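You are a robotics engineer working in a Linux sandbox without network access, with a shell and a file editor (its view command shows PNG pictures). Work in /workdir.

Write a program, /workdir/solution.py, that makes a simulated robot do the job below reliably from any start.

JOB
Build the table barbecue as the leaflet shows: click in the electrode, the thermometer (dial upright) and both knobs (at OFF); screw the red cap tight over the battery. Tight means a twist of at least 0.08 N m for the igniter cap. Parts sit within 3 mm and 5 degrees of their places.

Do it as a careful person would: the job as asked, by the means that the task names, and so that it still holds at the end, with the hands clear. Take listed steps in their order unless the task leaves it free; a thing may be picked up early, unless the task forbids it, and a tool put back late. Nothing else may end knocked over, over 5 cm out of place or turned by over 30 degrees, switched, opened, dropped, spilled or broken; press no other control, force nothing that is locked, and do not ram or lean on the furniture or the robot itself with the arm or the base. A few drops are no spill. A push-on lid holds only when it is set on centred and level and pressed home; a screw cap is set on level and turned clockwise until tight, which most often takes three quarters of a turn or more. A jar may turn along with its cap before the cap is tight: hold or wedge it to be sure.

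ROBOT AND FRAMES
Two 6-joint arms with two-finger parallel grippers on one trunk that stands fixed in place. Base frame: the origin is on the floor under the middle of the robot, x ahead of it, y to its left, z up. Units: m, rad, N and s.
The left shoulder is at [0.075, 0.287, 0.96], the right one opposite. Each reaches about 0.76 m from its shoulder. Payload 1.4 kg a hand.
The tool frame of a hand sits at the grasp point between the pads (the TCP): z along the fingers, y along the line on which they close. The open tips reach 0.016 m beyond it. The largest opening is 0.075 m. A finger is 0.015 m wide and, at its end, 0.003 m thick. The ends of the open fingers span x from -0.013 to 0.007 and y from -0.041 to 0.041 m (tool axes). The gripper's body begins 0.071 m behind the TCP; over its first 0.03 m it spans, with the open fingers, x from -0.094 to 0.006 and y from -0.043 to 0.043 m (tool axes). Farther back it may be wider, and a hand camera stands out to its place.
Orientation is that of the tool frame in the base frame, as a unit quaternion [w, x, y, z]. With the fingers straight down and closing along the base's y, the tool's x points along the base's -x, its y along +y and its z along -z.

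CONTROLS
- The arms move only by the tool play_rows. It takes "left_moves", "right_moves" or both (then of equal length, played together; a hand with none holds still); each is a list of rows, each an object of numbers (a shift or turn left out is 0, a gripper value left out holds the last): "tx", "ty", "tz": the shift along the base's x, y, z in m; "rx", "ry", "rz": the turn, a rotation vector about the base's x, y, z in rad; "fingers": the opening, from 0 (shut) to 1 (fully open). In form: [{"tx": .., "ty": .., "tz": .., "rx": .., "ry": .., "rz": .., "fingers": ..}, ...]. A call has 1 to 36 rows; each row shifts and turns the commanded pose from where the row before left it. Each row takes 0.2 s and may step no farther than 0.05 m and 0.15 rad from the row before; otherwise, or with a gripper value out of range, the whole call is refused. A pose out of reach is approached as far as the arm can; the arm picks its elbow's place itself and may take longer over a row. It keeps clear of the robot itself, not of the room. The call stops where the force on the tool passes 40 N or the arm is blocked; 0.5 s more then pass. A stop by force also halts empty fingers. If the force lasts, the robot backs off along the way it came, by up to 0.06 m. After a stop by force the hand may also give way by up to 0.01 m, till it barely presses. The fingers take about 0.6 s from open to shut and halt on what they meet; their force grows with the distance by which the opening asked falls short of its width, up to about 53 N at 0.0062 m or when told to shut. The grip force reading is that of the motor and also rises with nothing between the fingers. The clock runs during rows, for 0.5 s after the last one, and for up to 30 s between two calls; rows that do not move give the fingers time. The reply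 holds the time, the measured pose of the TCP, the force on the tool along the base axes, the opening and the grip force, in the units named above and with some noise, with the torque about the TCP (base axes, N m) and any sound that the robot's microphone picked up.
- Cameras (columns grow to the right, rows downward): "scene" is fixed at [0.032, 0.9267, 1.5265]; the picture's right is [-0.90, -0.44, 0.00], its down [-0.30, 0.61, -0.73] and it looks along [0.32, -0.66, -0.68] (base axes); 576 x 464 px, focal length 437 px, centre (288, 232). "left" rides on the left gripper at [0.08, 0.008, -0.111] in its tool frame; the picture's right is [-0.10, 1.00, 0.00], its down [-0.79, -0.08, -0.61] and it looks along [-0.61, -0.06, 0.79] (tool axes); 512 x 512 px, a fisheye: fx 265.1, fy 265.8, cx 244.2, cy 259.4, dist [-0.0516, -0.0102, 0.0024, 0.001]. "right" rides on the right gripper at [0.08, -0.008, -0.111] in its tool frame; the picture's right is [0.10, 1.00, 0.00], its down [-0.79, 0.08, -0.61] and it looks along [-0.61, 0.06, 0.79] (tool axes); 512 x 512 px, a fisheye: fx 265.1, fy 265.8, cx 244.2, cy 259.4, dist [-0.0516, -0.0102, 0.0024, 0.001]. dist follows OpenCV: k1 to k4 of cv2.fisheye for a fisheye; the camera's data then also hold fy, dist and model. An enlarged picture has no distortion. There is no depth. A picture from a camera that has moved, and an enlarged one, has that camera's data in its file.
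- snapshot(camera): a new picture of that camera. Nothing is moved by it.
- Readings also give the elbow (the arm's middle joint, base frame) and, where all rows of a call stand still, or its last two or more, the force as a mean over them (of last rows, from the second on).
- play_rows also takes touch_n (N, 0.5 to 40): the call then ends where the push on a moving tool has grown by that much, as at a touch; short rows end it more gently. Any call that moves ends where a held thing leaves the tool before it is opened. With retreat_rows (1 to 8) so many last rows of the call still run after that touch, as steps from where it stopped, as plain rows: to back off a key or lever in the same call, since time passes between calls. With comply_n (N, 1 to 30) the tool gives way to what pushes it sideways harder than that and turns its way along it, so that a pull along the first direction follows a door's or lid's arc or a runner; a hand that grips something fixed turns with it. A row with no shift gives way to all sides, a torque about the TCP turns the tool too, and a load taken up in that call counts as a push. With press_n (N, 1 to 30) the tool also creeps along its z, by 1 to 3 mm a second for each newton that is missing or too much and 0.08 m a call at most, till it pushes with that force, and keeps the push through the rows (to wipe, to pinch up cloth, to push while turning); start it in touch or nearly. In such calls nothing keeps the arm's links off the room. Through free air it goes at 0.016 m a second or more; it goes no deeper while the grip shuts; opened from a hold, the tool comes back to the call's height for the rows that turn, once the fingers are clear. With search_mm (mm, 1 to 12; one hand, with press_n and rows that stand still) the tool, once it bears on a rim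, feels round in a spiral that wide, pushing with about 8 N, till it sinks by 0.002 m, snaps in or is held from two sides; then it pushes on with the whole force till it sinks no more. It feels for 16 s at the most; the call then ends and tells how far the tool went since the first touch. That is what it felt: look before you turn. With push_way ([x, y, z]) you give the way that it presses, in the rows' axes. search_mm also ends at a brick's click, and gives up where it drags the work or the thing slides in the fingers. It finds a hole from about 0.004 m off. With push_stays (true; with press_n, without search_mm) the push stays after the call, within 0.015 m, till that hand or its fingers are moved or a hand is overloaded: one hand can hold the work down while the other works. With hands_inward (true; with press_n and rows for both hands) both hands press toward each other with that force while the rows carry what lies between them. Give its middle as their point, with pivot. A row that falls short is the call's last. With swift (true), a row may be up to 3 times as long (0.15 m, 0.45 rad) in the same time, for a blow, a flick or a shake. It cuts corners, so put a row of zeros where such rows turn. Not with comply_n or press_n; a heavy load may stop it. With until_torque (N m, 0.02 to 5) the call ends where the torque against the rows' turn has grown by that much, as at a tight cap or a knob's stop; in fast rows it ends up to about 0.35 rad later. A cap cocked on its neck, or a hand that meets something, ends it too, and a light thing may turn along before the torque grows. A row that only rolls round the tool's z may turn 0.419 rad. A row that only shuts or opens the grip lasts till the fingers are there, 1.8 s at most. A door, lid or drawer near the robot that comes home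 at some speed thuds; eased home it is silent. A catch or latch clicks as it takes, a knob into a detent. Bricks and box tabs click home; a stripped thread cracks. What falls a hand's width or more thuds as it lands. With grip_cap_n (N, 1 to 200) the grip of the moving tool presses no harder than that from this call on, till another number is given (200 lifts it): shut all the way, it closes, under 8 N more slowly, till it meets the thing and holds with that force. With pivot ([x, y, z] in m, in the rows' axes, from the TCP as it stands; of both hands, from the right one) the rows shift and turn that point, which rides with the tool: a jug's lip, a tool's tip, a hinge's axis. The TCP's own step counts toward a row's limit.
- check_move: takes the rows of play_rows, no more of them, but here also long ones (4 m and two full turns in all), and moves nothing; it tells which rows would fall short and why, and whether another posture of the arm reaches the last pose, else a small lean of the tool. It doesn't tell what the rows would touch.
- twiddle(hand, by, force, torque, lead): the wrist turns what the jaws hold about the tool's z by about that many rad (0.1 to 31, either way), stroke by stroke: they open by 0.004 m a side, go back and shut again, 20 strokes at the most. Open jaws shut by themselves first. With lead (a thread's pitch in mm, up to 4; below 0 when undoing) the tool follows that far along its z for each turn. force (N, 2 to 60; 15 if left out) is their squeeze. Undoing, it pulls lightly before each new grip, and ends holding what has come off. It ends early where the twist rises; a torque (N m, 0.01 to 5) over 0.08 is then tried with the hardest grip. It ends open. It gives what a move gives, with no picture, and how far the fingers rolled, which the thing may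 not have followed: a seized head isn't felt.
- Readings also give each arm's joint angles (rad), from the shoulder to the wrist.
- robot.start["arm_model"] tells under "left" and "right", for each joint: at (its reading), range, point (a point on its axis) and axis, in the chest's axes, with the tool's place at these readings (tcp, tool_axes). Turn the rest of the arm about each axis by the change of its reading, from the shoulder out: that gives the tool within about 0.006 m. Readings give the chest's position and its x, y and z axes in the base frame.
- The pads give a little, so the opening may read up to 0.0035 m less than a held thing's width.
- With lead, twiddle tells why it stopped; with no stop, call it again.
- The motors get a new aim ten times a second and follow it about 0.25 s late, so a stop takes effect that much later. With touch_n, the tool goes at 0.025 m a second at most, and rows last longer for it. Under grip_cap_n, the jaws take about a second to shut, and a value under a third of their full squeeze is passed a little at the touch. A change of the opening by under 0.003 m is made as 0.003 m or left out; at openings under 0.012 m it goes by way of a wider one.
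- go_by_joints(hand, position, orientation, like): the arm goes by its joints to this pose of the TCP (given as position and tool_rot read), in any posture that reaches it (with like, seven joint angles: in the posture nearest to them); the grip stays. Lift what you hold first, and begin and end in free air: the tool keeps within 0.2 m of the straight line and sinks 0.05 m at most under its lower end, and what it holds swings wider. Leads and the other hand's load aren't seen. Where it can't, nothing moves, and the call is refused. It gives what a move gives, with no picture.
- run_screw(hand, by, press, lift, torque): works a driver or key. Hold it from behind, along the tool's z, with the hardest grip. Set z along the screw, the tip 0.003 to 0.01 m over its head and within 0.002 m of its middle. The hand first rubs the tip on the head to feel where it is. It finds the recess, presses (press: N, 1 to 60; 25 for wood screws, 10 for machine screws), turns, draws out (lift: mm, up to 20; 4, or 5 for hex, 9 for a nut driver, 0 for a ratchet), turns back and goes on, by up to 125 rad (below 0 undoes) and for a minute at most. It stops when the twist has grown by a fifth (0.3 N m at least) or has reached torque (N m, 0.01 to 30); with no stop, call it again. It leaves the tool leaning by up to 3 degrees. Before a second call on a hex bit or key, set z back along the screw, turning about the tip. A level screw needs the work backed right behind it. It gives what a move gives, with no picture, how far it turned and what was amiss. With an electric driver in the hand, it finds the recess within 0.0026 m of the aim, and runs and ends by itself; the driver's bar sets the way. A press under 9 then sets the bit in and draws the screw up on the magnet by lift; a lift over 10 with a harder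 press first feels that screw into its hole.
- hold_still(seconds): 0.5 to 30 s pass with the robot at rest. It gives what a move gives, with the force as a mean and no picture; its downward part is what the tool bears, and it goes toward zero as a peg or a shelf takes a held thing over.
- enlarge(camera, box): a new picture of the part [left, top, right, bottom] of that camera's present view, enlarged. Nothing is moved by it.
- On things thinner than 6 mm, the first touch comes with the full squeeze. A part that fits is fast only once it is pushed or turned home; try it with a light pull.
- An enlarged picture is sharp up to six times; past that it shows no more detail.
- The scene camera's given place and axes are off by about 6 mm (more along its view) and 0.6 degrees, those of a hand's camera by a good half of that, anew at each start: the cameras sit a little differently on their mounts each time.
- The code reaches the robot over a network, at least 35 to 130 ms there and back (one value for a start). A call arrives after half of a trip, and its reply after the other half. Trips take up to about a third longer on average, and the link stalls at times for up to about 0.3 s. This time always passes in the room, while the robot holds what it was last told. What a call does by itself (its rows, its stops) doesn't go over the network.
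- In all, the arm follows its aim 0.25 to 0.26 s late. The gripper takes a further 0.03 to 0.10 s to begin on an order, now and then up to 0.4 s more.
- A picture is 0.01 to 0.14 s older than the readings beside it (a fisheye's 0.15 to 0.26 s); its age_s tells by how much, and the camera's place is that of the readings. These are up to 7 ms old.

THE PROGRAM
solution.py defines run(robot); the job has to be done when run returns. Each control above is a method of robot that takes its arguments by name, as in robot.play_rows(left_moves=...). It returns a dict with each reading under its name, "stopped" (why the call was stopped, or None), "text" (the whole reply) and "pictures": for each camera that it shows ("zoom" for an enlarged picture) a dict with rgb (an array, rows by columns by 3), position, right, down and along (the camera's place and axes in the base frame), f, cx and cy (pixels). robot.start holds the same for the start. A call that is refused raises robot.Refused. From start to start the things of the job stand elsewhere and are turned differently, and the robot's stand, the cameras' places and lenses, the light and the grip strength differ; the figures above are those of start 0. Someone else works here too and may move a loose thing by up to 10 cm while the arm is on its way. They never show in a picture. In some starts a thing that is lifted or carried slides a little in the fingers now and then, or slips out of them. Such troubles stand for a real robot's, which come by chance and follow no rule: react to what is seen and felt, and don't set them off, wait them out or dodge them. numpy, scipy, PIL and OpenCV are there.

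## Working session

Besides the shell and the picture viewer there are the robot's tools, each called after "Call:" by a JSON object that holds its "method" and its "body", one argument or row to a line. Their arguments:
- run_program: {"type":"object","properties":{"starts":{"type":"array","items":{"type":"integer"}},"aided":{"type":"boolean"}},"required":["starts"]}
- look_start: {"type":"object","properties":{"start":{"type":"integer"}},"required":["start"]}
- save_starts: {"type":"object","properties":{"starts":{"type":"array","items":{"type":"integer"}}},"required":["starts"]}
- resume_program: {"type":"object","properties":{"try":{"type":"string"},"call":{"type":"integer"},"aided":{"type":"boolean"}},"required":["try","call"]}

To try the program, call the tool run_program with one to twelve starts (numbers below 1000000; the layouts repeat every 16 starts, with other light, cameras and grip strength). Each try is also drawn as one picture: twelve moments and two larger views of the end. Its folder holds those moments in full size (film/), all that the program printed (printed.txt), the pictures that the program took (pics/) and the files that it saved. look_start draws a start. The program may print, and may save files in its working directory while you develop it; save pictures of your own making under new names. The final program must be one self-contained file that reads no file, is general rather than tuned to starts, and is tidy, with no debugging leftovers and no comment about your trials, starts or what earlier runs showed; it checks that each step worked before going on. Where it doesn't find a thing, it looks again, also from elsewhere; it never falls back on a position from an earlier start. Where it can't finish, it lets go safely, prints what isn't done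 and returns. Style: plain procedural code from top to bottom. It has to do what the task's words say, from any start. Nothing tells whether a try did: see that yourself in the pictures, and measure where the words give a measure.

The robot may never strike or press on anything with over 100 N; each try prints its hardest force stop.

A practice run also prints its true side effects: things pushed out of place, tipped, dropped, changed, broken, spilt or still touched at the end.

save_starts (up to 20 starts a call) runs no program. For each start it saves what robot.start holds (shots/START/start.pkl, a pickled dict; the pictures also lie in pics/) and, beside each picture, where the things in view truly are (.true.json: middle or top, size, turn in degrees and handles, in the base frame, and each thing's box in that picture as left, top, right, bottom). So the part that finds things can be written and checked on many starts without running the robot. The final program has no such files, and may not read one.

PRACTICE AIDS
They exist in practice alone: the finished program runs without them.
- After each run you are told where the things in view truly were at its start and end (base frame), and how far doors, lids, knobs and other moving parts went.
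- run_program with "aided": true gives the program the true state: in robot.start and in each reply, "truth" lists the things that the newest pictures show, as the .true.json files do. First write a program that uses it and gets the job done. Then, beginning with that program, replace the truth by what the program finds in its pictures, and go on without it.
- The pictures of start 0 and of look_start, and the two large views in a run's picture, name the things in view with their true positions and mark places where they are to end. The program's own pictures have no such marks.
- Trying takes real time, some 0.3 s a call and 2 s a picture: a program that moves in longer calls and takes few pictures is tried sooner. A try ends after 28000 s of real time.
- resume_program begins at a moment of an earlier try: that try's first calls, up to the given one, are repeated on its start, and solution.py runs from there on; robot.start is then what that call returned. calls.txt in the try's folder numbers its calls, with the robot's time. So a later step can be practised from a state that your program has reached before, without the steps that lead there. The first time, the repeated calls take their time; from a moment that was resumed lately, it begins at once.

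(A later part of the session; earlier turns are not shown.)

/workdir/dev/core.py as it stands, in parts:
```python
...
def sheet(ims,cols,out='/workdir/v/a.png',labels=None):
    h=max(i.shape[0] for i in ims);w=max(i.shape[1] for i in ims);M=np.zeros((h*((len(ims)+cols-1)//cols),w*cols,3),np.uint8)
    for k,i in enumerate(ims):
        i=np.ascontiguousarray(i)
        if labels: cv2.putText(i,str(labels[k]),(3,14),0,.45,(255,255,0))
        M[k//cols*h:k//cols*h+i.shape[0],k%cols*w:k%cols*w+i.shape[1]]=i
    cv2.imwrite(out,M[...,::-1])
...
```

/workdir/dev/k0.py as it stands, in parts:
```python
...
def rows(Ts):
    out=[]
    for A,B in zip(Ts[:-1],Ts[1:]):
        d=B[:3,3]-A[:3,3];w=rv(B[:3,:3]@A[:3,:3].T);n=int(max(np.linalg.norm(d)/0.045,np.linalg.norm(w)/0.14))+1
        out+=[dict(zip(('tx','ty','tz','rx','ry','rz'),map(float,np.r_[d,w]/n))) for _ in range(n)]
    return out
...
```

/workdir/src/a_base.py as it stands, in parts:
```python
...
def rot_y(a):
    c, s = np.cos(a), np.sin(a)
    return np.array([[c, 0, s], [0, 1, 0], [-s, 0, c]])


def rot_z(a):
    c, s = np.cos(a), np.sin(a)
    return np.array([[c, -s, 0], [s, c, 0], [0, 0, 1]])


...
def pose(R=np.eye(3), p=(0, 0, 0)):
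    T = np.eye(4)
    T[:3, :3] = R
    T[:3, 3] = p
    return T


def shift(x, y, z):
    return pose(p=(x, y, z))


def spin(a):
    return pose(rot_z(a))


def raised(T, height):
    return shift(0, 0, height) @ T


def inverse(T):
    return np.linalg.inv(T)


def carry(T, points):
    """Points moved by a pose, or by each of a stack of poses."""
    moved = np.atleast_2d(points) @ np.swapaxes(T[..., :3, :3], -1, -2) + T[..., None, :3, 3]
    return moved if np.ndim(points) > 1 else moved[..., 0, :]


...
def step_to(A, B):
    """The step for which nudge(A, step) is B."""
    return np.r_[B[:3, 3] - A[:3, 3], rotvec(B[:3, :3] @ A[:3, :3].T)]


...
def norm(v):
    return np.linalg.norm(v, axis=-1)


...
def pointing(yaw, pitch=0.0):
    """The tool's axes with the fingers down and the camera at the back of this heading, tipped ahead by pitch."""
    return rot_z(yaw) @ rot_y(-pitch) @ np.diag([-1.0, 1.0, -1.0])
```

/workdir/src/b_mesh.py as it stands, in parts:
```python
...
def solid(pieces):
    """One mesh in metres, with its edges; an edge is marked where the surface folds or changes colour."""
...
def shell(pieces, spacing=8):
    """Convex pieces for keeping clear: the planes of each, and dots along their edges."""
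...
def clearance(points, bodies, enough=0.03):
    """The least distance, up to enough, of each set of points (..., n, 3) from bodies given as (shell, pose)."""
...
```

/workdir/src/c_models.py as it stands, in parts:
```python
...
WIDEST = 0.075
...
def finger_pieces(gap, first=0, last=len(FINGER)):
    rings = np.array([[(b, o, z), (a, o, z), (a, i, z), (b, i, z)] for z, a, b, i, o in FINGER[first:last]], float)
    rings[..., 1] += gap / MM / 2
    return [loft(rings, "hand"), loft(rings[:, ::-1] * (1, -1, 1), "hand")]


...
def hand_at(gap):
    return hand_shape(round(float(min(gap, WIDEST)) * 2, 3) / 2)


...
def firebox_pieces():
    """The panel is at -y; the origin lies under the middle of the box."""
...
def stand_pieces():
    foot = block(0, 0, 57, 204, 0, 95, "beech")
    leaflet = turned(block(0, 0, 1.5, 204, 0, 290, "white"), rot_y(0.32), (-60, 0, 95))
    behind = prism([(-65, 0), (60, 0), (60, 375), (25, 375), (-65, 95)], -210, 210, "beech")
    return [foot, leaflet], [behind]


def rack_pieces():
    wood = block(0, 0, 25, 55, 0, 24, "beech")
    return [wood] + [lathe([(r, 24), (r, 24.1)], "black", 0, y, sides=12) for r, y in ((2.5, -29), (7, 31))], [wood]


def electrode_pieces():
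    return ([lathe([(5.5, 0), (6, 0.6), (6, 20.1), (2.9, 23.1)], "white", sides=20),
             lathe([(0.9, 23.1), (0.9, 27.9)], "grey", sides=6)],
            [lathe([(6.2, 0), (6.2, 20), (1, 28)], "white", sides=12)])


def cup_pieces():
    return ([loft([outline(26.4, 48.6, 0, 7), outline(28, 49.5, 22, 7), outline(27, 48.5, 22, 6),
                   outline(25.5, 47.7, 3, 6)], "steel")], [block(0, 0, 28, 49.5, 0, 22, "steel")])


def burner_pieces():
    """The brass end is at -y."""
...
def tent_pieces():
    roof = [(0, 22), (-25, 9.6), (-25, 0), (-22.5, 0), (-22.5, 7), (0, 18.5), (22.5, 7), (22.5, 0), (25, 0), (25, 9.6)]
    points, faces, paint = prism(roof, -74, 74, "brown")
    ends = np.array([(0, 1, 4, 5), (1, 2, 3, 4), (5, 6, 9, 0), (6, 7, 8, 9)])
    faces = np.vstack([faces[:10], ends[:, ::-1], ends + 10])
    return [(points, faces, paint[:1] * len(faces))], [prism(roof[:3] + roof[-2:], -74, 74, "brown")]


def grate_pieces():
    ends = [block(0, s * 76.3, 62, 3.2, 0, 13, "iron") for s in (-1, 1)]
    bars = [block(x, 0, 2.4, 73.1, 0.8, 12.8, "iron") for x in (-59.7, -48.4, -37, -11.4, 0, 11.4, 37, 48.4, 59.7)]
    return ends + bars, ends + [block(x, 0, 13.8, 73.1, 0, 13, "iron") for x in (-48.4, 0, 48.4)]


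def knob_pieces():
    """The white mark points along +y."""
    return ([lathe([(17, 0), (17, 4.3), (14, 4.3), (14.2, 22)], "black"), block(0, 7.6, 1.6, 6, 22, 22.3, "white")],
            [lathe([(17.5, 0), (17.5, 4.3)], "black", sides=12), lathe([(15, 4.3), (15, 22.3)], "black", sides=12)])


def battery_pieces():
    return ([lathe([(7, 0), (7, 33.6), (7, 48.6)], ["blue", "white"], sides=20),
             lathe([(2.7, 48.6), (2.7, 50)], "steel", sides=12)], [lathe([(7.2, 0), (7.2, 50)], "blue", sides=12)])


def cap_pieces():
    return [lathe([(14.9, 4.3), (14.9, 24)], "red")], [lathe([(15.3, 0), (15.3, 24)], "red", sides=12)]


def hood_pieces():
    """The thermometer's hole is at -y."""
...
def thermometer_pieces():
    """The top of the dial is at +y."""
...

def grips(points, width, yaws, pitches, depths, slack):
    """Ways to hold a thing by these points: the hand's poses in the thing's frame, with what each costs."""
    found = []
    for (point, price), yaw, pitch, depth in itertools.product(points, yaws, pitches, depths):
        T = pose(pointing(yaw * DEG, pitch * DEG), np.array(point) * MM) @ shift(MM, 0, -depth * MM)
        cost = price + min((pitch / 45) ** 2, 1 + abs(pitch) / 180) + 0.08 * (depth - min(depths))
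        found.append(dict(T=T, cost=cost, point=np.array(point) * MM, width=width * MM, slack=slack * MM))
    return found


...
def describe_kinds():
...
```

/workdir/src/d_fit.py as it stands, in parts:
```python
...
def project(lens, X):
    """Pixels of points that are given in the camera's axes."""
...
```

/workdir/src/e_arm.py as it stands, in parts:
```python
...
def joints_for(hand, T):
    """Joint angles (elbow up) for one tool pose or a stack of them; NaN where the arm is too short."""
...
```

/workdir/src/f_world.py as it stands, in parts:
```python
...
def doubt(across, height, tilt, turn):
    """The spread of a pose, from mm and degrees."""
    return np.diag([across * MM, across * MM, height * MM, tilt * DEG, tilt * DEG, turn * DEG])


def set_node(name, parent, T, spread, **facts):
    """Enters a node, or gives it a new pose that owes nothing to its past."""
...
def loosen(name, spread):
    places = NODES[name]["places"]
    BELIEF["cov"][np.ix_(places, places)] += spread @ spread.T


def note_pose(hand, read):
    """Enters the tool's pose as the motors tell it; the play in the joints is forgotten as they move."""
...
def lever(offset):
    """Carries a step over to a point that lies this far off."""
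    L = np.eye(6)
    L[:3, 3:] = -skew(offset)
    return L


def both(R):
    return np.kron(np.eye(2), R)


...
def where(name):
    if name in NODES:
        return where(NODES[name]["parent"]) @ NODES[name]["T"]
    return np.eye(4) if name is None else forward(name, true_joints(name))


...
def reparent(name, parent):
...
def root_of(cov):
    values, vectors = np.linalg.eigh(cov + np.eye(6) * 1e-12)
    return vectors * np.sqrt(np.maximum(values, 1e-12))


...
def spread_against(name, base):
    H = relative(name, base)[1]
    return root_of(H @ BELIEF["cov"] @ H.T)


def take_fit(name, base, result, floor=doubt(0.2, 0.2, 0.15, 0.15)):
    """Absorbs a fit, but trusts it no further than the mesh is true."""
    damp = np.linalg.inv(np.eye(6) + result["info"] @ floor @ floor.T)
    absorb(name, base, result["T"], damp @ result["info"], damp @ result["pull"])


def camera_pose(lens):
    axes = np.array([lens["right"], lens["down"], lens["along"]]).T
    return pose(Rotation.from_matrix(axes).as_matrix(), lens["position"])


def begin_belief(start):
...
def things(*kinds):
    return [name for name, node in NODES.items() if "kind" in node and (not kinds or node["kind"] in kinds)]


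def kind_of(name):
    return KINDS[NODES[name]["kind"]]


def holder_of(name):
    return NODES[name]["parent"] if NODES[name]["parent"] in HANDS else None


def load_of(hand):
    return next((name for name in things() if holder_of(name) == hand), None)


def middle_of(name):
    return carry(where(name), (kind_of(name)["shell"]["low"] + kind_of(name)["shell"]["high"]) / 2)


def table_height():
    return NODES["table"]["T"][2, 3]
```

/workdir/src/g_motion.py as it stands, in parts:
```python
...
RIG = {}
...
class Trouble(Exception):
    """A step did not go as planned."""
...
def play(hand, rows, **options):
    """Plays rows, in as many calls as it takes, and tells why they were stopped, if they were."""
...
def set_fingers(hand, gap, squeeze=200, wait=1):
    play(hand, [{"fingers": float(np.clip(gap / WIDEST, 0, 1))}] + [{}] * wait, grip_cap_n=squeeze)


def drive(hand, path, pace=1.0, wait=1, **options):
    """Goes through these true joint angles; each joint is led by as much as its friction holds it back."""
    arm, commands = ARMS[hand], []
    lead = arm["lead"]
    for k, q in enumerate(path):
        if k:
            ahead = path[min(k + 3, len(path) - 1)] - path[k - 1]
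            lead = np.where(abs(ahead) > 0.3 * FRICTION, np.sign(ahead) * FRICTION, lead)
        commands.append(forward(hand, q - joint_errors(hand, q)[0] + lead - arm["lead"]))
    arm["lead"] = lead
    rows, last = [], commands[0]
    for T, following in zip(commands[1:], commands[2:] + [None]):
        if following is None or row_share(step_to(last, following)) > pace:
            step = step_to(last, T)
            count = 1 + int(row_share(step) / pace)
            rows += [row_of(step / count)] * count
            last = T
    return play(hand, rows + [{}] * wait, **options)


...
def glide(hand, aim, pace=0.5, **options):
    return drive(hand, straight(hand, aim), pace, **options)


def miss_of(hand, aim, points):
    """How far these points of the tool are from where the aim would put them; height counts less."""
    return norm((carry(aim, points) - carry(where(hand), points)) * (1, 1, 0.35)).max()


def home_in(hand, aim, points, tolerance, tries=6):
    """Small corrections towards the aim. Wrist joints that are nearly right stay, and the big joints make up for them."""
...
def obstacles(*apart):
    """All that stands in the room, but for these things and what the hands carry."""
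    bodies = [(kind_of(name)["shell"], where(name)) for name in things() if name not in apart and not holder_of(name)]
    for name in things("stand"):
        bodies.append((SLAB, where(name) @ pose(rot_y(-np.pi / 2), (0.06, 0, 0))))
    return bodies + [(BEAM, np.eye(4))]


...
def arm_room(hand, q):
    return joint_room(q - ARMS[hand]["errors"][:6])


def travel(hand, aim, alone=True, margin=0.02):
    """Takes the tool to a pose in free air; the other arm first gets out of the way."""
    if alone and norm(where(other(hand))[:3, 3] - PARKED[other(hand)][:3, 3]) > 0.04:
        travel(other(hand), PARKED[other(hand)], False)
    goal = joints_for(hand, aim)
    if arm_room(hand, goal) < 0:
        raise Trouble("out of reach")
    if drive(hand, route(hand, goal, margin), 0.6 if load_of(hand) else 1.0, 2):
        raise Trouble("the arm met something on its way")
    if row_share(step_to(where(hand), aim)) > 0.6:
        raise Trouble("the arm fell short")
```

```bash
cd /workdir && cat > src/h_sight.py <<'E'
# ---------------------------------------------------------------- looking at things that are known


def picture(hand, around=None):
    """A new picture of a hand's camera, enlarged about these points if any are given."""
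    camera = hand + " camera"
    if around is None:
        lens = RIG["robot"].snapshot(camera=hand)["pictures"][hand]
    else:
        pixels = project(ARMS[hand]["lens"], carry(inverse(where(camera)), around))
        middle, half = (pixels.max(0) + pixels.min(0)) / 2, max(np.ptp(pixels, axis=0).max() / 2 + 10, 36)
        box = np.r_[np.clip(middle - half, 0, 472), np.clip(middle + half, 40, 512)]
        lens = RIG["robot"].enlarge(camera=hand, box=[int(v) for v in box])["pictures"]["zoom"]
    note_pose(hand, camera_pose(lens) @ inverse(ARMS[hand]["mount"]))
    return dict(lens, hand=hand, q=ARMS[hand]["q"], gap=ARMS[hand]["gap"])


def in_the_way(*apart):
    """The meshes that may hide something."""
    return ([(kind_of(name)["mesh"], where(name)) for name in things() if name not in apart]
            + [(hand_at(ARMS[hand]["gap"])["mesh"], where(hand)) for hand in HANDS])


def mesh_error(name, camera):
    """A mesh that is a little too large or too small is seen at a wrong distance."""
    return np.c_[doubt(0.15, 0.15, 0.15, 0.15), np.r_[0.005 * (middle_of(name) - where(camera)[:3, 3]), 0, 0, 0]]


def sight(name, lens, spread=None, start=None):
    """Fits a thing to a picture without changing the belief."""
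    camera = lens["hand"] + " camera"
    return fit([(lens, where(camera))], kind_of(name)["mesh"], where(name) if start is None else start,
               spread_against(name, camera) if spread is None else spread, in_the_way(name), rounds=4)


def observe(name, lens, needed=0.5):
    """Corrects the belief by a thing in a picture; None if too little of it is in view, else whether it was there."""
    camera = lens["hand"] + " camera"
    result = sight(name, lens)
    if result["count"] < 40:
        return None
    if result["score"] < needed:
        return False
    take_fit(name, camera, result, mesh_error(name, camera))
    return True


def find_own_fingers(hand, lens):
    camera = hand + " camera"
    result = fit([(lens, where(camera))], solid(finger_pieces(ARMS[hand]["gap"])), where(hand),
                 spread_against(hand, camera), [(solid(WRIST_PIECES[:2]), where(hand))], rounds=5)
    if result["score"] > 0.45:
        take_fit(hand, camera, result, doubt(0.3, 0.3, 0.3, 0.3))
    return result["score"]


E
cat > dev/rt.py <<'E'
import glob,pickle,time,sys,json
for _f in sorted(glob.glob('/workdir/src/[a-y]_*.py')): exec(compile(open(_f).read(),_f,'exec'))
np.set_printoptions(precision=4,suppress=True,linewidth=170)
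E
cat > solution.py <<'E'
exec(open('/workdir/dev/rt.py').read())
def run(robot):
    RIG['robot']=robot;describe_kinds();begin_belief(robot.start);log=[]
    for h,p,yaw,pitch in [('right',(.2,-.42,1.02),-.5,0),('left',(.33,.2,1.05),-.15,.25),('left',(.36,.16,1.0),-1.1,.3),('left',(.36,.3,1.0),.8,.3),('left',(.33,.5,1.03),.4,.25),('left',(.45,.42,1.02),.2,.45),
       ('right',(.33,0,1.04),.6,.25),('right',(.45,.0,1.0),1.3,.45),('right',(.32,-.2,1.05),0,.2),('right',(.48,-.16,1.0),0,.45)]:
        travel(h,pose(pointing(yaw,pitch),p),alone=len(log)>0)
        l=picture(h);log.append(l)
        if len(log)==1:
            travel('left',PARKED['left']);sc=robot.snapshot(camera='scene')
    pickle.dump(dict(start=robot.start,pics=log,scene=sc),open('survey.pkl','wb'))
E
```

```text
(no output)
```

Call:
{"method": "run_program", "body": {
  "starts": [0,1],
  "aided": true
}}

```text
start 0: the program ran to its end; ended at 37 s after 23 calls; force stops 0; side effects: none; picture: runs/012_start0/film.png
truly, at the start (base frame, m): barbecue firebox middle [0.48, 0.206, 0.799], turned -94.0 degrees; foil grease cup middle [0.301, 0.087, 0.751], turned 5.0 degrees; burner tube middle [0.53, -0.197, 0.751], turned -92.0 degrees; burner tube middle [0.567, -0.254, 0.751], turned 107.0 degrees; flame tent middle [0.5, 0.009, 0.751], turned -85.0 degrees; flame tent middle [0.536, -0.068, 0.751], turned -87.0 degrees; flame tent middle [0.54, -0.139, 0.751], turned -90.0 degrees; half grate middle [0.363, 0.603, 0.747], turned -91.0 degrees; half grate middle [0.363, 0.453, 0.747], turned -90.0 degrees; igniter battery middle [0.724, -0.151, 0.765], turned -59.0 degrees; barbecue hood middle [0.61, 0.551, 0.793], turned -173.0 degrees; spark electrode middle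 [0.283, -0.042, 0.746], turned 0.0 degrees; burner knob middle [0.296, -0.149, 0.752], turned 119.0 degrees; burner knob middle [0.34, -0.254, 0.752], turned -6.0 degrees; igniter cap middle [0.275, -0.263, 0.752], turned 27.0 degrees; hood thermometer middle [0.361, -0.165, 0.76], turned -97.0 degrees
truly, at the end (base frame, m): barbecue firebox middle [0.48, 0.206, 0.799], turned -94.0 degrees; foil grease cup middle [0.301, 0.087, 0.751], turned 5.0 degrees; burner tube middle [0.53, -0.197, 0.751], turned -92.0 degrees; burner tube middle [0.567, -0.254, 0.751], turned 107.0 degrees; flame tent middle [0.5, 0.009, 0.751], turned -85.0 degrees; flame tent middle [0.536, -0.068, 0.751], turned -87.0 degrees; flame tent middle [0.54, -0.139, 0.751], turned -90.0 degrees; half grate middle [0.363, 0.603, 0.747], turned -91.0 degrees; half grate middle [0.363, 0.453, 0.747], turned -90.0 degrees; igniter battery middle [0.724, -0.151, 0.765], turned -59.0 degrees; barbecue hood middle [0.61, 0.551, 0.793], turned -173.0 degrees; spark electrode middle [0.283, -0.042, 0.746], turned 0.0 degrees; burner knob middle [0.296, -0.149, 0.752], turned 119.0 degrees; burner knob middle [0.34, -0.254, 0.752], turned -6.0 degrees; igniter cap middle [0.275, -0.263, 0.752], turned 27.0 degrees; hood thermometer middle [0.361, -0.165, 0.76], turned -97.0 degrees

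start 1: the program ran to its end; ended at 37 s after 23 calls; force stops 0; side effects: none; picture: runs/012_start1/film.png
truly, at the start (base frame, m): barbecue firebox middle [0.518, 0.252, 0.799], turned -90.0 degrees; foil grease cup middle [0.35, 0.306, 0.751], turned -2.0 degrees; burner tube middle [0.662, -0.166, 0.751], turned -89.0 degrees; burner tube middle [0.608, -0.218, 0.751], turned -92.0 degrees; flame tent middle [0.605, 0.061, 0.751], turned -90.0 degrees; flame tent middle [0.59, -0.013, 0.751], turned -90.0 degrees; flame tent middle [0.681, -0.086, 0.751], turned -98.0 degrees; half grate middle [0.389, 0.636, 0.747], turned 86.0 degrees; half grate middle [0.402, 0.477, 0.747], turned -93.0 degrees; igniter battery middle [0.361, 0.118, 0.765], turned 11.0 degrees; barbecue hood middle [0.67, 0.606, 0.793], turned -165.0 degrees; spark electrode middle [0.49, 0.082, 0.746], turned 27.0 degrees; burner knob middle [0.4, 0.067, 0.752], turned -44.0 degrees; burner knob middle [0.334, 0.051, 0.752], turned 163.0 degrees; igniter cap middle [0.38, -0.214, 0.752], turned 77.0 degrees; hood thermometer middle [0.439, 0.018, 0.758], turned -106.0 degrees
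truly, at the end (base frame, m): barbecue firebox middle [0.518, 0.252, 0.799], turned -90.0 degrees; foil grease cup middle [0.35, 0.306, 0.751], turned -2.0 degrees; burner tube middle [0.662, -0.166, 0.751], turned -89.0 degrees; burner tube middle [0.608, -0.218, 0.751], turned -92.0 degrees; flame tent middle [0.605, 0.061, 0.751], turned -90.0 degrees; flame tent middle [0.59, -0.013, 0.751], turned -90.0 degrees; flame tent middle [0.681, -0.086, 0.751], turned -98.0 degrees; half grate middle [0.389, 0.636, 0.747], turned 86.0 degrees; half grate middle [0.402, 0.477, 0.747], turned -93.0 degrees; igniter battery middle [0.361, 0.118, 0.765], turned 11.0 degrees; barbecue hood middle [0.67, 0.606, 0.793], turned -165.0 degrees; spark electrode middle [0.49, 0.082, 0.746], turned 27.0 degrees; burner knob middle [0.4, 0.067, 0.752], turned -44.0 degrees; burner knob middle [0.334, 0.051, 0.752], turned 163.0 degrees; igniter cap middle [0.38, -0.214, 0.752], turned 77.0 degrees; hood thermometer middle [0.439, 0.018, 0.758], turned -106.0 degrees
```

```bash
cd /workdir && cat > dev/t5.py <<'E'
exec(open('/workdir/dev/core.py').read())
d=pickle.load(open('runs/012_start1/survey.pkl','rb'))
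sheet([cv2.resize(l['rgb'][:380],None,fx=.85,fy=.85,interpolation=cv2.INTER_AREA) for l in d['pics']+[d['scene']['pictures']['scene']]],4)
E
python dev/t5.py
```

```text
(no output)
```

View /workdir/v/a.png

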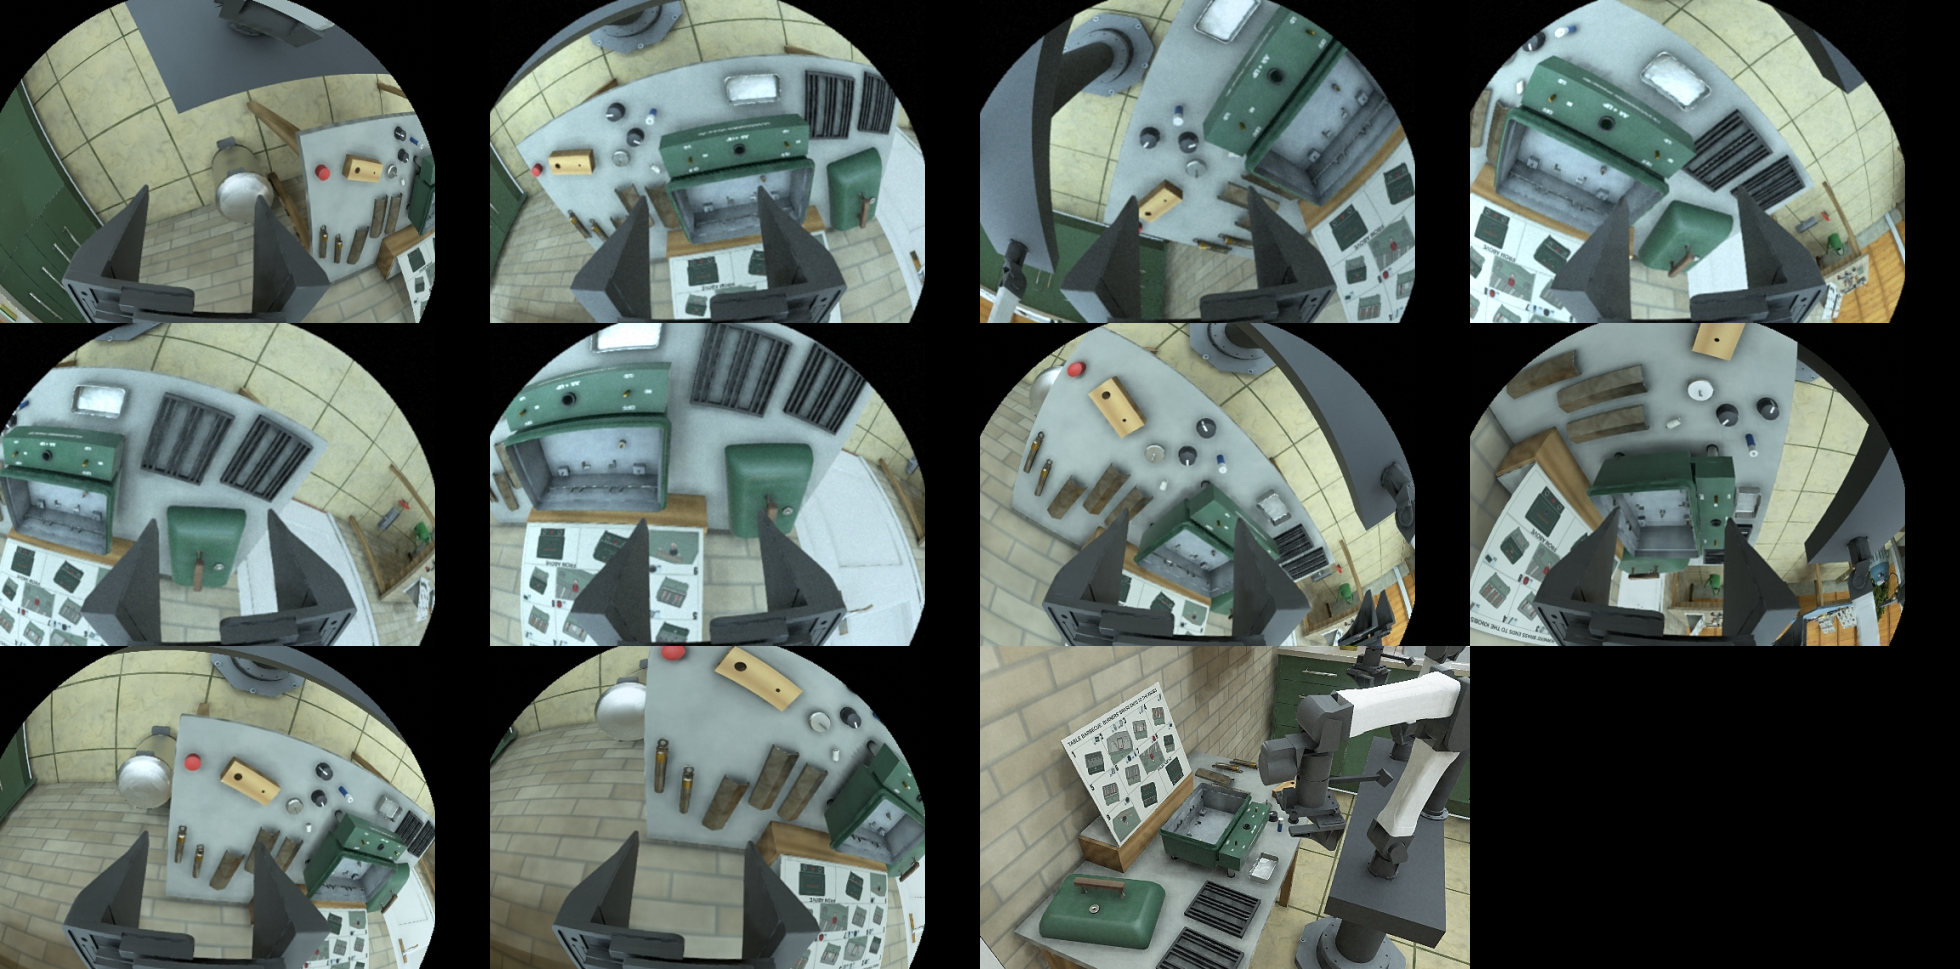

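```bash
cd /workdir && python - <<'E'
s=open('src/c_models.py').read()
a=s.index('def grips(')
s=s[:a]+'''def grips(points, yaws, pitches, depths):
    """Ways to hold a thing by these points: the hand's pose in the thing's frame, the point, and what the way costs."""
    return [(pose(pointing(yaw * DEG, pitch * DEG), np.array(point) * MM) @ shift(MM, 0, -depth * MM), np.array(point) * MM,
             price + min((pitch / 45) ** 2, 1 + abs(pitch) / 180) + 0.08 * (depth - min(depths)))
            for (point, price), yaw, pitch, depth in itertools.product(points, yaws, pitches, depths)]


def kind(pieces, turns=1, rests=(np.eye(4),)):
    """turns is the order of its symmetry about z; rests are the poses in which it can lie on the table."""
    return dict(mesh=solid(pieces[0]), shell=shell(pieces[1]), turns=turns, rests=rests)


def part(pieces, turns, ways, width, slack, squeeze, rests=(np.eye(4),)):
    """A thing to be handled: its width between the fingers, how much wider they open, and their force."""
    facts = kind(pieces, turns, rests)
    dots = hand_at((width + slack) * MM)["shell"]["dots"]
    ways = [way for way in ways if clearance(carry(way[0], dots), [(facts["shell"], np.eye(4))]) > MM]
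    tools, points, costs = map(np.array, zip(*ways))
    return dict(facts, tools=tools, points=points, costs=costs, width=width * MM, slack=slack * MM, squeeze=squeeze)


def lying(tilt, height, middle=0):
    return raised(pose(rot_y(tilt * DEG)), height * MM) @ shift(0, 0, -middle * MM)


def along(reach, height, price):
    return [((0, y, height), price * (y / reach) ** 2) for y in np.linspace(-reach, reach, 5)]


ROUND = 24
LEANS, STEEP, AROUND, ACROSS = range(-50, 51, 5), range(-135, 136, 5), range(0, 360, 15), (90, 270)
KINDS = {}


def describe_kinds():
    upright = np.eye(4)
    KINDS.update(
        firebox=kind(firebox_pieces()), stand=kind(stand_pieces()), rack=kind(rack_pieces()),
        electrode=part(electrode_pieces(), ROUND, grips([((0, 0, 11), 0), ((0, 0, 15), 0.1)], [0], STEEP, (8, 10, 12)),
                       12, 12, 30, (upright, lying(90, 6, 12))),
        cup=part(cup_pieces(), 2, grips(along(24, 15, 0.5), ACROSS, LEANS, (6,)), 55, 14, 6),
        burner=part(burner_pieces(), 1, grips(along(22, 10, 0.6), ACROSS, LEANS, (8,)), 18, 14, 30),
        tent=part(tent_pieces(), 2, grips(along(30, 5.5, 0.8), ACROSS, LEANS, (11.5, 12.5)), 50, 14, 25),
        grate=part(grate_pieces(), 2, grips(along(10, 7, 1), ACROSS, LEANS, (10.5, 12)), 27.6, 15, 50),
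        knob=part(knob_pieces(), 1, grips([((0, 0, 15), 0)], AROUND, range(-40, 41, 8), (7, 9)), 29, 16, 40),
        battery=part(battery_pieces(), ROUND, grips([((0, 0, 44), 0), ((0, 0, 30), 0.5)], [0], STEEP, (9, 11)),
                     14, 16, 25, (upright, lying(90, 7, 25))),
        cap=part(cap_pieces(), ROUND, grips([((0, 0, 16), 0)], [0], LEANS, (7, 9)), 30, 14, 20),
        hood=part(hood_pieces(), 1, grips([((x, 12, 97), (x / 20) ** 2) for x in range(-20, 21, 10)], (0, 180), LEANS, (3,)),
                  18, 24, 50),
        thermometer=part(thermometer_pieces(), 1, grips([((0, 0, 30), 0)], AROUND, range(-170, 181, 10), (8, 11)),
                         40, 14, 30, (upright, lying(52, 0.9), lying(90, 20, 30), lying(180, 36))))


'''
open('src/c_models.py','w').write(s)
s=open('src/h_sight.py').read()
a=s.index('def sight(');b=s.index('def find_own')
s=s[:a]+'''def sight(name, lens, spread):
    """Fits a thing to a picture without changing the belief."""
    camera = lens["hand"] + " camera"
    return fit([(lens, where(camera))], kind_of(name)["mesh"], where(name), spread, in_the_way(name), rounds=4)


def observe(name, lens, boldness=1.0):
    """Corrects the belief by a thing in a picture; None if too little of it is in view, else whether it was there.

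    The search allows for the thing having wandered, and if it has, what was known of its pose is given up."""
    camera, node = lens["hand"] + " camera", NODES[name]
    known = spread_against(name, camera)
    wander = both(where(node["parent"])[:3, :3]) @ node["wander"] * boldness
    result = sight(name, lens, root_of(known @ known.T + wander @ wander.T))
    if result["count"] < 40:
        return None
    if result["score"] < 0.45:
        return False
    error = mesh_error(name, camera)
    step = step_to(where(name), result["T"])
    cov = known @ known.T + error @ error.T
    if step @ result["info"] @ np.linalg.solve(np.eye(6) + cov @ result["info"], step) > 25:
        loosen(name, node["wander"] * boldness)
    take_fit(name, camera, result, error)
    return True


def corners_of(name):
    body = kind_of(name)["shell"]
    return carry(where(name), np.stack(np.meshgrid(*zip(body["low"], body["high"])), -1).reshape(-1, 3))


'''+s[b:]
open('src/h_sight.py','w').write(s)
s=open('src/g_motion.py').read()
s=s.replace("def drive(hand, path, pace=1.0, wait=1, **options):","def drive(hand, path, pace=1.0, wait=1, gap=None, **options):")
s=s.replace('''    return play(hand, rows + [{}] * wait, **options)
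''','''    if gap is not None:
        rows[0] = dict(rows[0], fingers=min(gap / WIDEST, 1.0))
    return play(hand, rows + [{}] * wait, **options)
''')
s=s.replace("def travel(hand, aim, alone=True, margin=0.02):","def travel(hand, aim, alone=True, margin=0.02, gap=None):").replace("0.6 if load_of(hand) else 1.0, 2):","0.6 if load_of(hand) else 1.0, 2, gap):")
open('src/g_motion.py','w').write(s)
E
cat > src/j_plan.py <<'E'
# ---------------------------------------------------------------- choosing hands and grips

NEVER = 1e3


def alike(facts, T):
    """The poses in which a thing looks the same as in T; a round thing on its side keeps its y axis level."""
    if facts["turns"] == ROUND and abs(T[2, 2]) < 0.9:
        level = np.arctan2(T[2, 1], T[2, 0])
        return np.array([T @ spin(level), T @ spin(level + np.pi)])
    return np.array([T @ spin(2 * np.pi * k / facts["turns"]) for k in range(facts["turns"])])


def lift_at(T):
    """How far a thing at this pose is raised straight up before it travels."""
    x, y, z = carry(inverse(where("firebox")), T[:3, 3])
    if abs(x) < 0.13 and abs(y) < 0.085:
        return max(0.133 - z, 0.035)
    return 0.06 if z < 0.08 else 0.035


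def reach_costs(tools, lift):
    """For each hand, what it costs to hold its tool at each of these poses and lifted from it."""
    costs = []
    for hand in HANDS:
        room = np.minimum(arm_room(hand, joints_for(hand, tools)), arm_room(hand, joints_for(hand, raised(tools, lift))))
        costs.append(np.where(room > 0.05, (np.maximum(0.25 - room, 0) / 0.18) ** 2, NEVER))
    return np.array(costs)


def crowding(room, plenty):
    return np.where(room > 0.6 * MM, 2 * (np.maximum(plenty - room, 0) / plenty) ** 2, NEVER)


def hold_costs(name, poses, ways, lift, gap, bodies=None):
    """What it costs each hand to hold a thing in each way at each pose; without bodies, only the table is minded."""
    tools = poses[None] @ ways[:, None]
    dots = hand_at(gap)["shell"]["dots"]
    tips, rest = dots[dots[:, 2] > -0.03], dots[dots[:, 2] <= -0.03]
    heights = [(tools[..., 2, :3] @ group[ConvexHull(group).vertices].T).min(-1) + tools[..., 2, 3] - table_height()
               for group in (tips, rest)]
    costs = np.where(heights[0] > 0.5 * MM, crowding(heights[1] - MM, 8 * MM), NEVER)
    worth = costs < NEVER
    costs = np.array([costs, costs])
    costs[:, worth] += reach_costs(tools[worth], lift)
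    worth = costs.min(0) < NEVER
    if bodies is not None and worth.any():
        steps = np.array([raised(tools[worth], h) for h in (0, 0.012, 0.03)])
        costs[:, worth] += (crowding(clearance(carry(steps, tips), bodies, 4 * MM).min(0), 4 * MM)
                            + crowding(clearance(carry(steps, rest), bodies, 10 * MM).min(0) - MM, 9 * MM))
    return costs


def spare_spots(name):
    """Poses on the table, between the things that stand on it, where both hands may come at this thing."""
    facts = kind_of(name)
    area = ConvexHull(RIG["tabletop"]).equations
    grid = np.array([(x, y) for x in np.arange(0.24, 0.5, 0.025) for y in np.arange(-0.22, 0.2, 0.025)])
    grid = grid[(grid @ area[:, :2].T + area[:, 2]).max(1) < -0.01]
    bodies, spots = obstacles(name), []
    for number, rest in enumerate(facts["rests"]):
        dots = facts["shell"]["dots"][::3]
        yaws = np.arange(0, 360 if number else 360 / facts["turns"], 15) * DEG
        for yaw in yaws:
            poses = np.array([shift(x, y, table_height()) @ spin(yaw) @ rest for x, y in grid])
            points = carry(poses, dots)
            inside = -(points[..., :2] @ area[:, :2].T + area[:, 2]).max((1, 2))
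            room = np.minimum(clearance(points, bodies, 0.04), inside + 0.02)
            price = 2 * (1 - room / 0.04) ** 2 + (norm(grid - (0.33, 0)) / 0.2) ** 2 + NEVER * (room < 0.012)
            for _ in range(5):
                best = price.argmin()
                if price[best] < NEVER:
                    spots.append((poses[best], price[best]))
                price = np.where(norm(grid - grid[best]) < 0.04, NEVER, price)
    return spots


def plan_move(name, seats):
    """Chooses the hand, the way to hold the thing and where to take it: to a seat, or to a spot for a new grip.

    Returns the hand, its pose in the thing's frame, the point held, the thing's next pose and whether that is a seat."""
    facts, held = kind_of(name), holder_of(name)
    bodies = obstacles(name)
    wide, narrow = facts["width"] + facts["slack"], facts["width"] + 5 * MM
    ways, points, own = facts["tools"], facts["points"], facts["costs"]
    if held:
        ways = np.vstack([ways, inverse(NODES[name]["T"])[None]])
        points, own = np.vstack([points, NODES[name]["point"]]), np.r_[own, NEVER]
        starts, first = where(name)[None], np.full((2, len(ways), 1), NEVER)
        first[HANDS.index(held), -1] = 0
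    else:
        starts = alike(facts, where(name))
        first = hold_costs(name, starts, ways, lift_at(starts[0]), wide, bodies) + own[:, None]
    goals = np.vstack([alike(facts, seat) for seat in seats])
    last = hold_costs(name, goals, ways, lift_at(goals[0]), narrow, bodies)

    def choice(side, way, T, seated):
        turn = inverse(where(name)) @ starts[first[side, way].argmin()]
        return dict(hand=HANDS[side], turn=turn, tool=ways[way], point=points[way], pose=T, seated=seated)

    direct = first.min(2) + last.min(2)
    side, way = np.unravel_index(direct.argmin(), direct.shape)
    best, plan = direct.min(), choice(side, way, goals[last[side, way].argmin()], True)
    last = last.min(2) + own
    if best < 2.5:
        return dict(plan, cost=best)
    used = np.flatnonzero((first.min((0, 2)) < NEVER) | (last.min(0) < NEVER))

    def via(spot, near):
        poses = alike(facts, spot[0])
        costs = hold_costs(name, poses, ways[used], 0.06, wide, near)
        coming = costs + first.min(2)[:, used, None]
        side, way, k = np.unravel_index(coming.argmin(), coming.shape)
        return (coming.min() + (costs.min(2) + last[:, used]).min() + spot[1] + 1.5, side, used[way], poses[k])

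    spots = spare_spots(name) if name != "thermometer" else []
    for rough, spot in sorted(((via(spot, None)[0], spot) for spot in spots), key=lambda pair: pair[0])[:25]:
        if rough < best - 0.2:
            cost, side, way, T = via(spot, bodies)
            if cost < best:
                best, plan = cost, choice(side, way, T, False)
    return dict(plan, cost=best)


E
cat > src/k_handle.py <<'E'
# ---------------------------------------------------------------- taking and laying down

ON_TABLE = doubt(3, 0, 0, 3)
SEATED = doubt(1, 1, 1, 1)


def look_at(name, hand):
    """A wide picture for the surroundings and a close one for the thing."""
    lens = picture(hand)
    if name != "firebox":
        observe("firebox", lens)
    return observe(name, lens)


def take(name, plan):
    facts, hand = kind_of(name), plan["hand"]
    NODES[name]["T"] = NODES[name]["T"] @ plan["turn"]
    lift = lift_at(where(name))

    def aim(height):
        return raised(where(name) @ plan["tool"], height)

    travel(hand, aim(lift), gap=facts["width"] + facts["slack"])
    if not look_at(name, hand):
        raise Trouble("not where it was")
    glide(hand, aim(0.02), wait=2)
    if not observe(name, picture(hand, corners_of(name))):
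        raise Trouble("not where it was")
    pad = carry(inverse(plan["tool"]), plan["point"])[None]
    home_in(hand, aim(0.02), pad, 2 * MM, 2)
    glide(hand, aim(MM), 0.3, touch_n=8)
    home_in(hand, aim(0), pad, 0.7 * MM, 3)
    set_fingers(hand, 0, facts["squeeze"])
    if abs(ARMS[hand]["gap"] - facts["width"]) > 5 * MM:
        set_fingers(hand, facts["width"] + facts["slack"])
        glide(hand, raised(where(hand), lift))
        raise Trouble("the fingers missed it")
    note_grip(name, hand, plan)
    glide(hand, raised(where(hand), lift), 0.4, wait=2)
    check_load(name, picture(hand, corners_of(name)))


def note_grip(name, hand, plan):
    """The jaws centre and square what they hold; it can still slide and turn between the pads."""
    T = inverse(where(hand)) @ where(name)
    point = carry(T, plan["point"]) * (1, 0, 1)
    R = rot(np.cross(T[:3, :3] @ plan["tool"][:3, 1], (0, 1, 0))) @ T[:3, :3]
    T = pose(R, point - R @ plan["point"])
    arm = lever(T[:3, 3] - point)
    set_node(name, hand, T, arm @ np.diag([MM, 0.4 * MM, MM, DEG, 2 * DEG, DEG]), point=plan["point"],
             wander=arm @ np.diag([2 * MM, 0.3 * MM, 2 * MM, DEG, 4 * DEG, DEG]))


def check_load(name, lens):
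    hand = holder_of(name)
    if ARMS[hand]["gap"] < kind_of(name)["width"] - 6 * MM:
        raise Trouble("it slipped out")
    if observe(name, lens) is False and not observe(name, lens, 3):
        raise Trouble("it has shifted in the fingers")


def let_go(name, host, lift, slack):
    hand = holder_of(name)
    set_fingers(hand, kind_of(name)["width"] + slack)
    reparent(name, host)
    loosen(name, SEATED)
    NODES[name]["wander"] = SEATED
    glide(hand, raised(where(hand), 0.02), 0.2, wait=0)
    glide(hand, raised(where(hand), lift - 0.02), wait=2)


def tool_for(name, host, seat, height):
    """The tool's pose that holds the thing this high over a seat in the host's frame."""
    return raised(where(host) @ seat, height) @ inverse(NODES[name]["T"])


def lay_on_table(name, T):
    hand, seat = holder_of(name), inverse(where("table")) @ T
    travel(hand, tool_for(name, "table", seat, 0.05))
    check_load(name, picture(hand, corners_of(name)))
    glide(hand, tool_for(name, "table", seat, 0.008))
    glide(hand, tool_for(name, "table", seat, -0.012), 0.06, touch_n=3)
    let_go(name, "table", 0.06, kind_of(name)["slack"])
    T = NODES[name]["T"]
    T = pose(rot(np.cross(T[:3, :3] @ seat[2, :3], UP)) @ T[:3, :3], (T[0, 3], T[1, 3], seat[2, 3]))
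    set_node(name, "table", T, doubt(3, 0.1, 0.1, 3), wander=ON_TABLE)
    if not look_at(name, hand):
        raise Trouble("not where it was put")


def seat_at(x, y, z):
    return shift(x * MM, y * MM, z * MM)


# The seats in the host's frame, the heights over them at which the part is lined up, the points of it that count,
# the sideways tolerance there, and the force that presses it home.
SEATS = {
    "electrode": dict(seats=[seat_at(-52, 0, 39.3)], gates=[12], points=[(0, 0, 0)], tolerance=0.4, press=20),
    "cup": dict(seats=[seat_at(0, 1.1, 29.5)], gates=[12], points=[(0, -45, 0), (0, 45, 0)], tolerance=0.9, press=0),
    "burner": dict(seats=[seat_at(80, 0, 41), seat_at(-80, 0, 41)], gates=[14], points=[(0, -57, 0), (0, 57, 0)],
                   tolerance=0.7, press=0),
    "tent": dict(seats=[seat_at(x, 0, 68.7) for x in (0, 80, -80)], gates=[32], points=[(0, -74, 0), (0, 74, 0)],
                 tolerance=0.6, press=0),
    "grate": dict(seats=[seat_at(x, 0, 97.5) for x in (-63, 63)], gates=[24], points=[(0, -78, 0), (0, 78, 0)],
                  tolerance=0.7, press=0),
    "knob": dict(seats=[seat_at(x, -122, 98) for x in (-80, 80)], gates=[15], points=[(0, 0, 0), (0, 8, 0)],
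                 tolerance=0.4, press=20),
    "battery": dict(seats=[seat_at(0, -122, 62)], gates=[41], points=[(0, 0, 0)], tolerance=0.4, press=0),
    "cap": dict(seats=[seat_at(0, -122, 92)], gates=[22], points=[(0, 0, 0)], tolerance=0.5, press=0),
    "hood": dict(seats=[seat_at(0, 0, 108)], gates=[14], points=[(-100, 0, 0), (100, 0, 0)], tolerance=1.0, press=0),
    "thermometer": dict(seats=[seat_at(0, -36.4, 45)], gates=[27], points=[(0, 0, 0)], tolerance=0.4, press=20),
}


def host_of(name):
    return "hood" if name == "thermometer" else "firebox"


def line_up(name, seat, height, rounds=3):
    """Looks and corrects in turn until the held part is over its seat."""
    hand, host, rule = holder_of(name), host_of(name), SEATS[NODES[name]["kind"]]
    for turn in range(rounds + 1):
        lens = picture(hand)
        observe(host, lens)
        check_load(name, lens)
        if NODES[name]["kind"] in ("electrode", "knob", "battery", "cap", "thermometer"):
            lens = picture(hand, np.vstack([corners_of(name), carry(where(host) @ seat, [(0.02, 0.02, 0), (-0.02, -0.02, 0)])]))
            observe(host, lens)
            check_load(name, lens)
        points = carry(NODES[name]["T"], np.array(rule["points"]) * MM)
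        aim = tool_for(name, host, seat, height)
        if turn == rounds or miss_of(hand, aim, points) < rule["tolerance"] * MM * 1.3:
            return
        home_in(hand, aim, points, rule["tolerance"] * MM)


def seat_error(name, seat):
    return step_to(where(host_of(name)) @ seat, where(name))


def put_in(name, T):
    hand, host, rule = holder_of(name), host_of(name), SEATS[NODES[name]["kind"]]
    seat, lift = inverse(where(host)) @ T, lift_at(T)
    lift = max(lift, rule["gates"][0] * MM + 0.015)
    travel(hand, tool_for(name, host, seat, lift))
    line_up(name, seat, lift, 0)
    for gate in rule["gates"]:
        glide(hand, tool_for(name, host, seat, gate * MM), 0.4, wait=2)
        line_up(name, seat, gate * MM)
    glide(hand, tool_for(name, host, seat, -0.006), 0.08, touch_n=4)
    line_up(name, seat, 0, 0)
    if rule["press"]:
        play(hand, [{}] * 10, press_n=rule["press"], push_way=[0, 0, -1])
        line_up(name, seat, 0, 0)
    let_go(name, host, lift, 6 * MM)
    look_at(name, hand)


def fit_part(name, seats):
    for _ in range(4):
        goals = [where(host_of(name)) @ seat for seat in seats]
        plan = plan_move(name, goals)
        if plan["cost"] >= NEVER:
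            raise Trouble("no way to hold it")
        if not holder_of(name):
            take(name, plan)
        elif plan["seated"]:
            return put_in(name, plan["pose"])
        else:
            lay_on_table(name, plan["pose"])


E
cat > dev/t12.py <<'E'
exec(open('/workdir/dev/core.py').read());exec(open('/workdir/dev/truth.py').read())
describe_kinds();print({k:len(v.get('tools',[])) for k,v in KINDS.items()})
for s in map(int,sys.argv[1:]):
    st=pickle.load(open(f'shots/{s}/start.pkl','rb'));begin_belief(st);enter_truth(all_truth(s),s)
    o=[]
    for k in SEATS:
        for n,seat in zip(things(k),SEATS[k]['seats']):
            t=time.time();p=plan_move(n,[where(host_of(n))@seat])
            R=p['tool'][:3,:3];o.append(f"{n}:{p['hand'][0]}{'' if p['seated'] else '>'}{np.degrees(np.arctan2(-R[2,0],-R[2,2])):.0f} {p['cost']:.1f}"+(f' {time.time()-t:.0f}s' if time.time()-t>2 else ''))
            set_node(n,host_of(n),seat,SEATED)
    print(s,' | '.join(o))
E
cat > dev/truth.py <<'E'
STAND={0:(.232,.028),1:(.257,.013),2:(.28,.02),3:(.243,-.015),4:(.261,-.03),5:(.22,.003),6:(.209,.008),7:(.287,-.02),8:(.25,.013),9:(.218,.02),10:(.222,-.018),11:(.241,.036),12:(.252,.002),13:(.248,-.026),14:(.233,.024),15:(.24,-.018)}
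def all_truth(s):
    T={}
    for f in glob.glob(f'/workdir/shots/{s%16}/pics/*.true.json'):
        for t in json.load(open(f))['things']: T[t['name'],tuple(t['centre'])]=t
    return list(T.values())
def truth_kind(t): return {'tube':'burner'}.get(t['name'].split()[-1],t['name'].split()[-1])
def truth_pose(t):
    k=truth_kind(t);T=pose(rot_z(t['yaw']*DEG),[*t['centre'][:2],t['foot_top_z'][0]-.74])
    if k=='firebox': T=T@shift(0,.0305,0)
    if k=='knob': T=T@shift(0,-.001,0)
    if k in('electrode','thermometer','battery'): T=pose(rot_z(t['yaw']*DEG)@rot_y(t['tilt']*DEG),np.array(t['centre'])-[0,0,.74])@shift(0,0,-t['size'][2]/2)
    return T
def enter_truth(tr,s,sd=1):
    cnt={}
    for t in tr:
        k=truth_kind(t);cnt[k]=cnt.get(k,0)+1;n=k+(f' {cnt[k]}' if k in('burner','tent','grate','knob') else '')
        set_node(n,'table',truth_pose(t),doubt(sd,.1,.05,sd),kind=k,wander=ON_TABLE if k!='firebox' else doubt(1.5,0,0,.7))
        if k=='firebox': set_node('stand','table',shift(t['centre'][0]+STAND[s%16][0],t['centre'][1]+STAND[s%16][1],0),doubt(8,0,0,.5),kind='stand',wander=doubt(0,0,0,0))
    RIG['tabletop']=np.vstack([corners_of(n)[:,:2] for n in things()])
E
sed -i 's/^np.set_printoptions(precision=4/np.set_printoptions(precision=4/' dev/core.py; time python dev/t12.py 0 1 4 5
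```

```text
{'firebox': 0, 'stand': 0, 'rack': 0, 'electrode': 330, 'cup': 210, 'burner': 210, 'tent': 420, 'grate': 360, 'knob': 528, 'battery': 220, 'cap': 42, 'hood': 210, 'thermometer': 1728}
0 electrode:l-0 1000.1 6s | cup:l>-10 1.7 | burner 1:r>10 2.4 | burner 2:r>15 2.1 | tent 1:l10 1000.0 | tent 2:r>15 3.7 | tent 3:r>15 3.2 | grate 1:l10 0.0 | grate 2:l10 0.1 | knob 1:l-8 0.0 | knob 2:r32 0.5 | battery:r>60 4.0 2s | cap:l35 0.8 | hood:l40 1000.8 | thermometer:l-10 1000.3
1 electrode:l-10 1000.2 4s | cup:l15 2000.1 | burner 1:l20 1001.4 | burner 2:r>20 3.2 | tent 1:l15 1000.1 | tent 2:l20 1001.9 | tent 3:l15 1002.0 | grate 1:l15 0.2 | grate 2:l20 0.3 | knob 1:l-0 0.0 | knob 2:l-0 0.0 | battery:l-0 1.1 3s | cap:l35 0.8 | hood:l50 1002.8 | thermometer:l-20 1000.3Traceback (most recent call last):
  File "/workdir/dev/t12.py", line 8, in <module>
    t=time.time();p=plan_move(n,[where(host_of(n))@seat])
                    ~~~~~~~~~^^^^^^^^^^^^^^^^^^^^^^^^^^^^
  File "/workdir/src/j_plan.py", line 117, in plan_move
    for rough, spot in sorted(((via(spot, None)[0], spot) for spot in spots), key=lambda pair: pair[0])[:25]:
                       ~~~~~~^^^^^^^^^^^^^^^^^^^^^^^^^^^^^^^^^^^^^^^^^^^^^^^^^^^^^^^^^^^^^^^^^^^^^^^^^^
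  File "/workdir/src/j_plan.py", line 117, in <genexpr>
    for rough, spot in sorted(((via(spot, None)[0], spot) for spot in spots), key=lambda pair: pair[0])[:25]:
                                ~~~^^^^^^^^^^^^
  File "/workdir/src/j_plan.py", line 113, in via
    side, way, k = np.unravel_index(coming.argmin(), coming.shape)
                                    ~~~~~~~~~~~~~^^
ValueError: attempt to get argmin of an empty sequence

real	0m38.420s
user	0m29.155s
sys	0m8.837s
```

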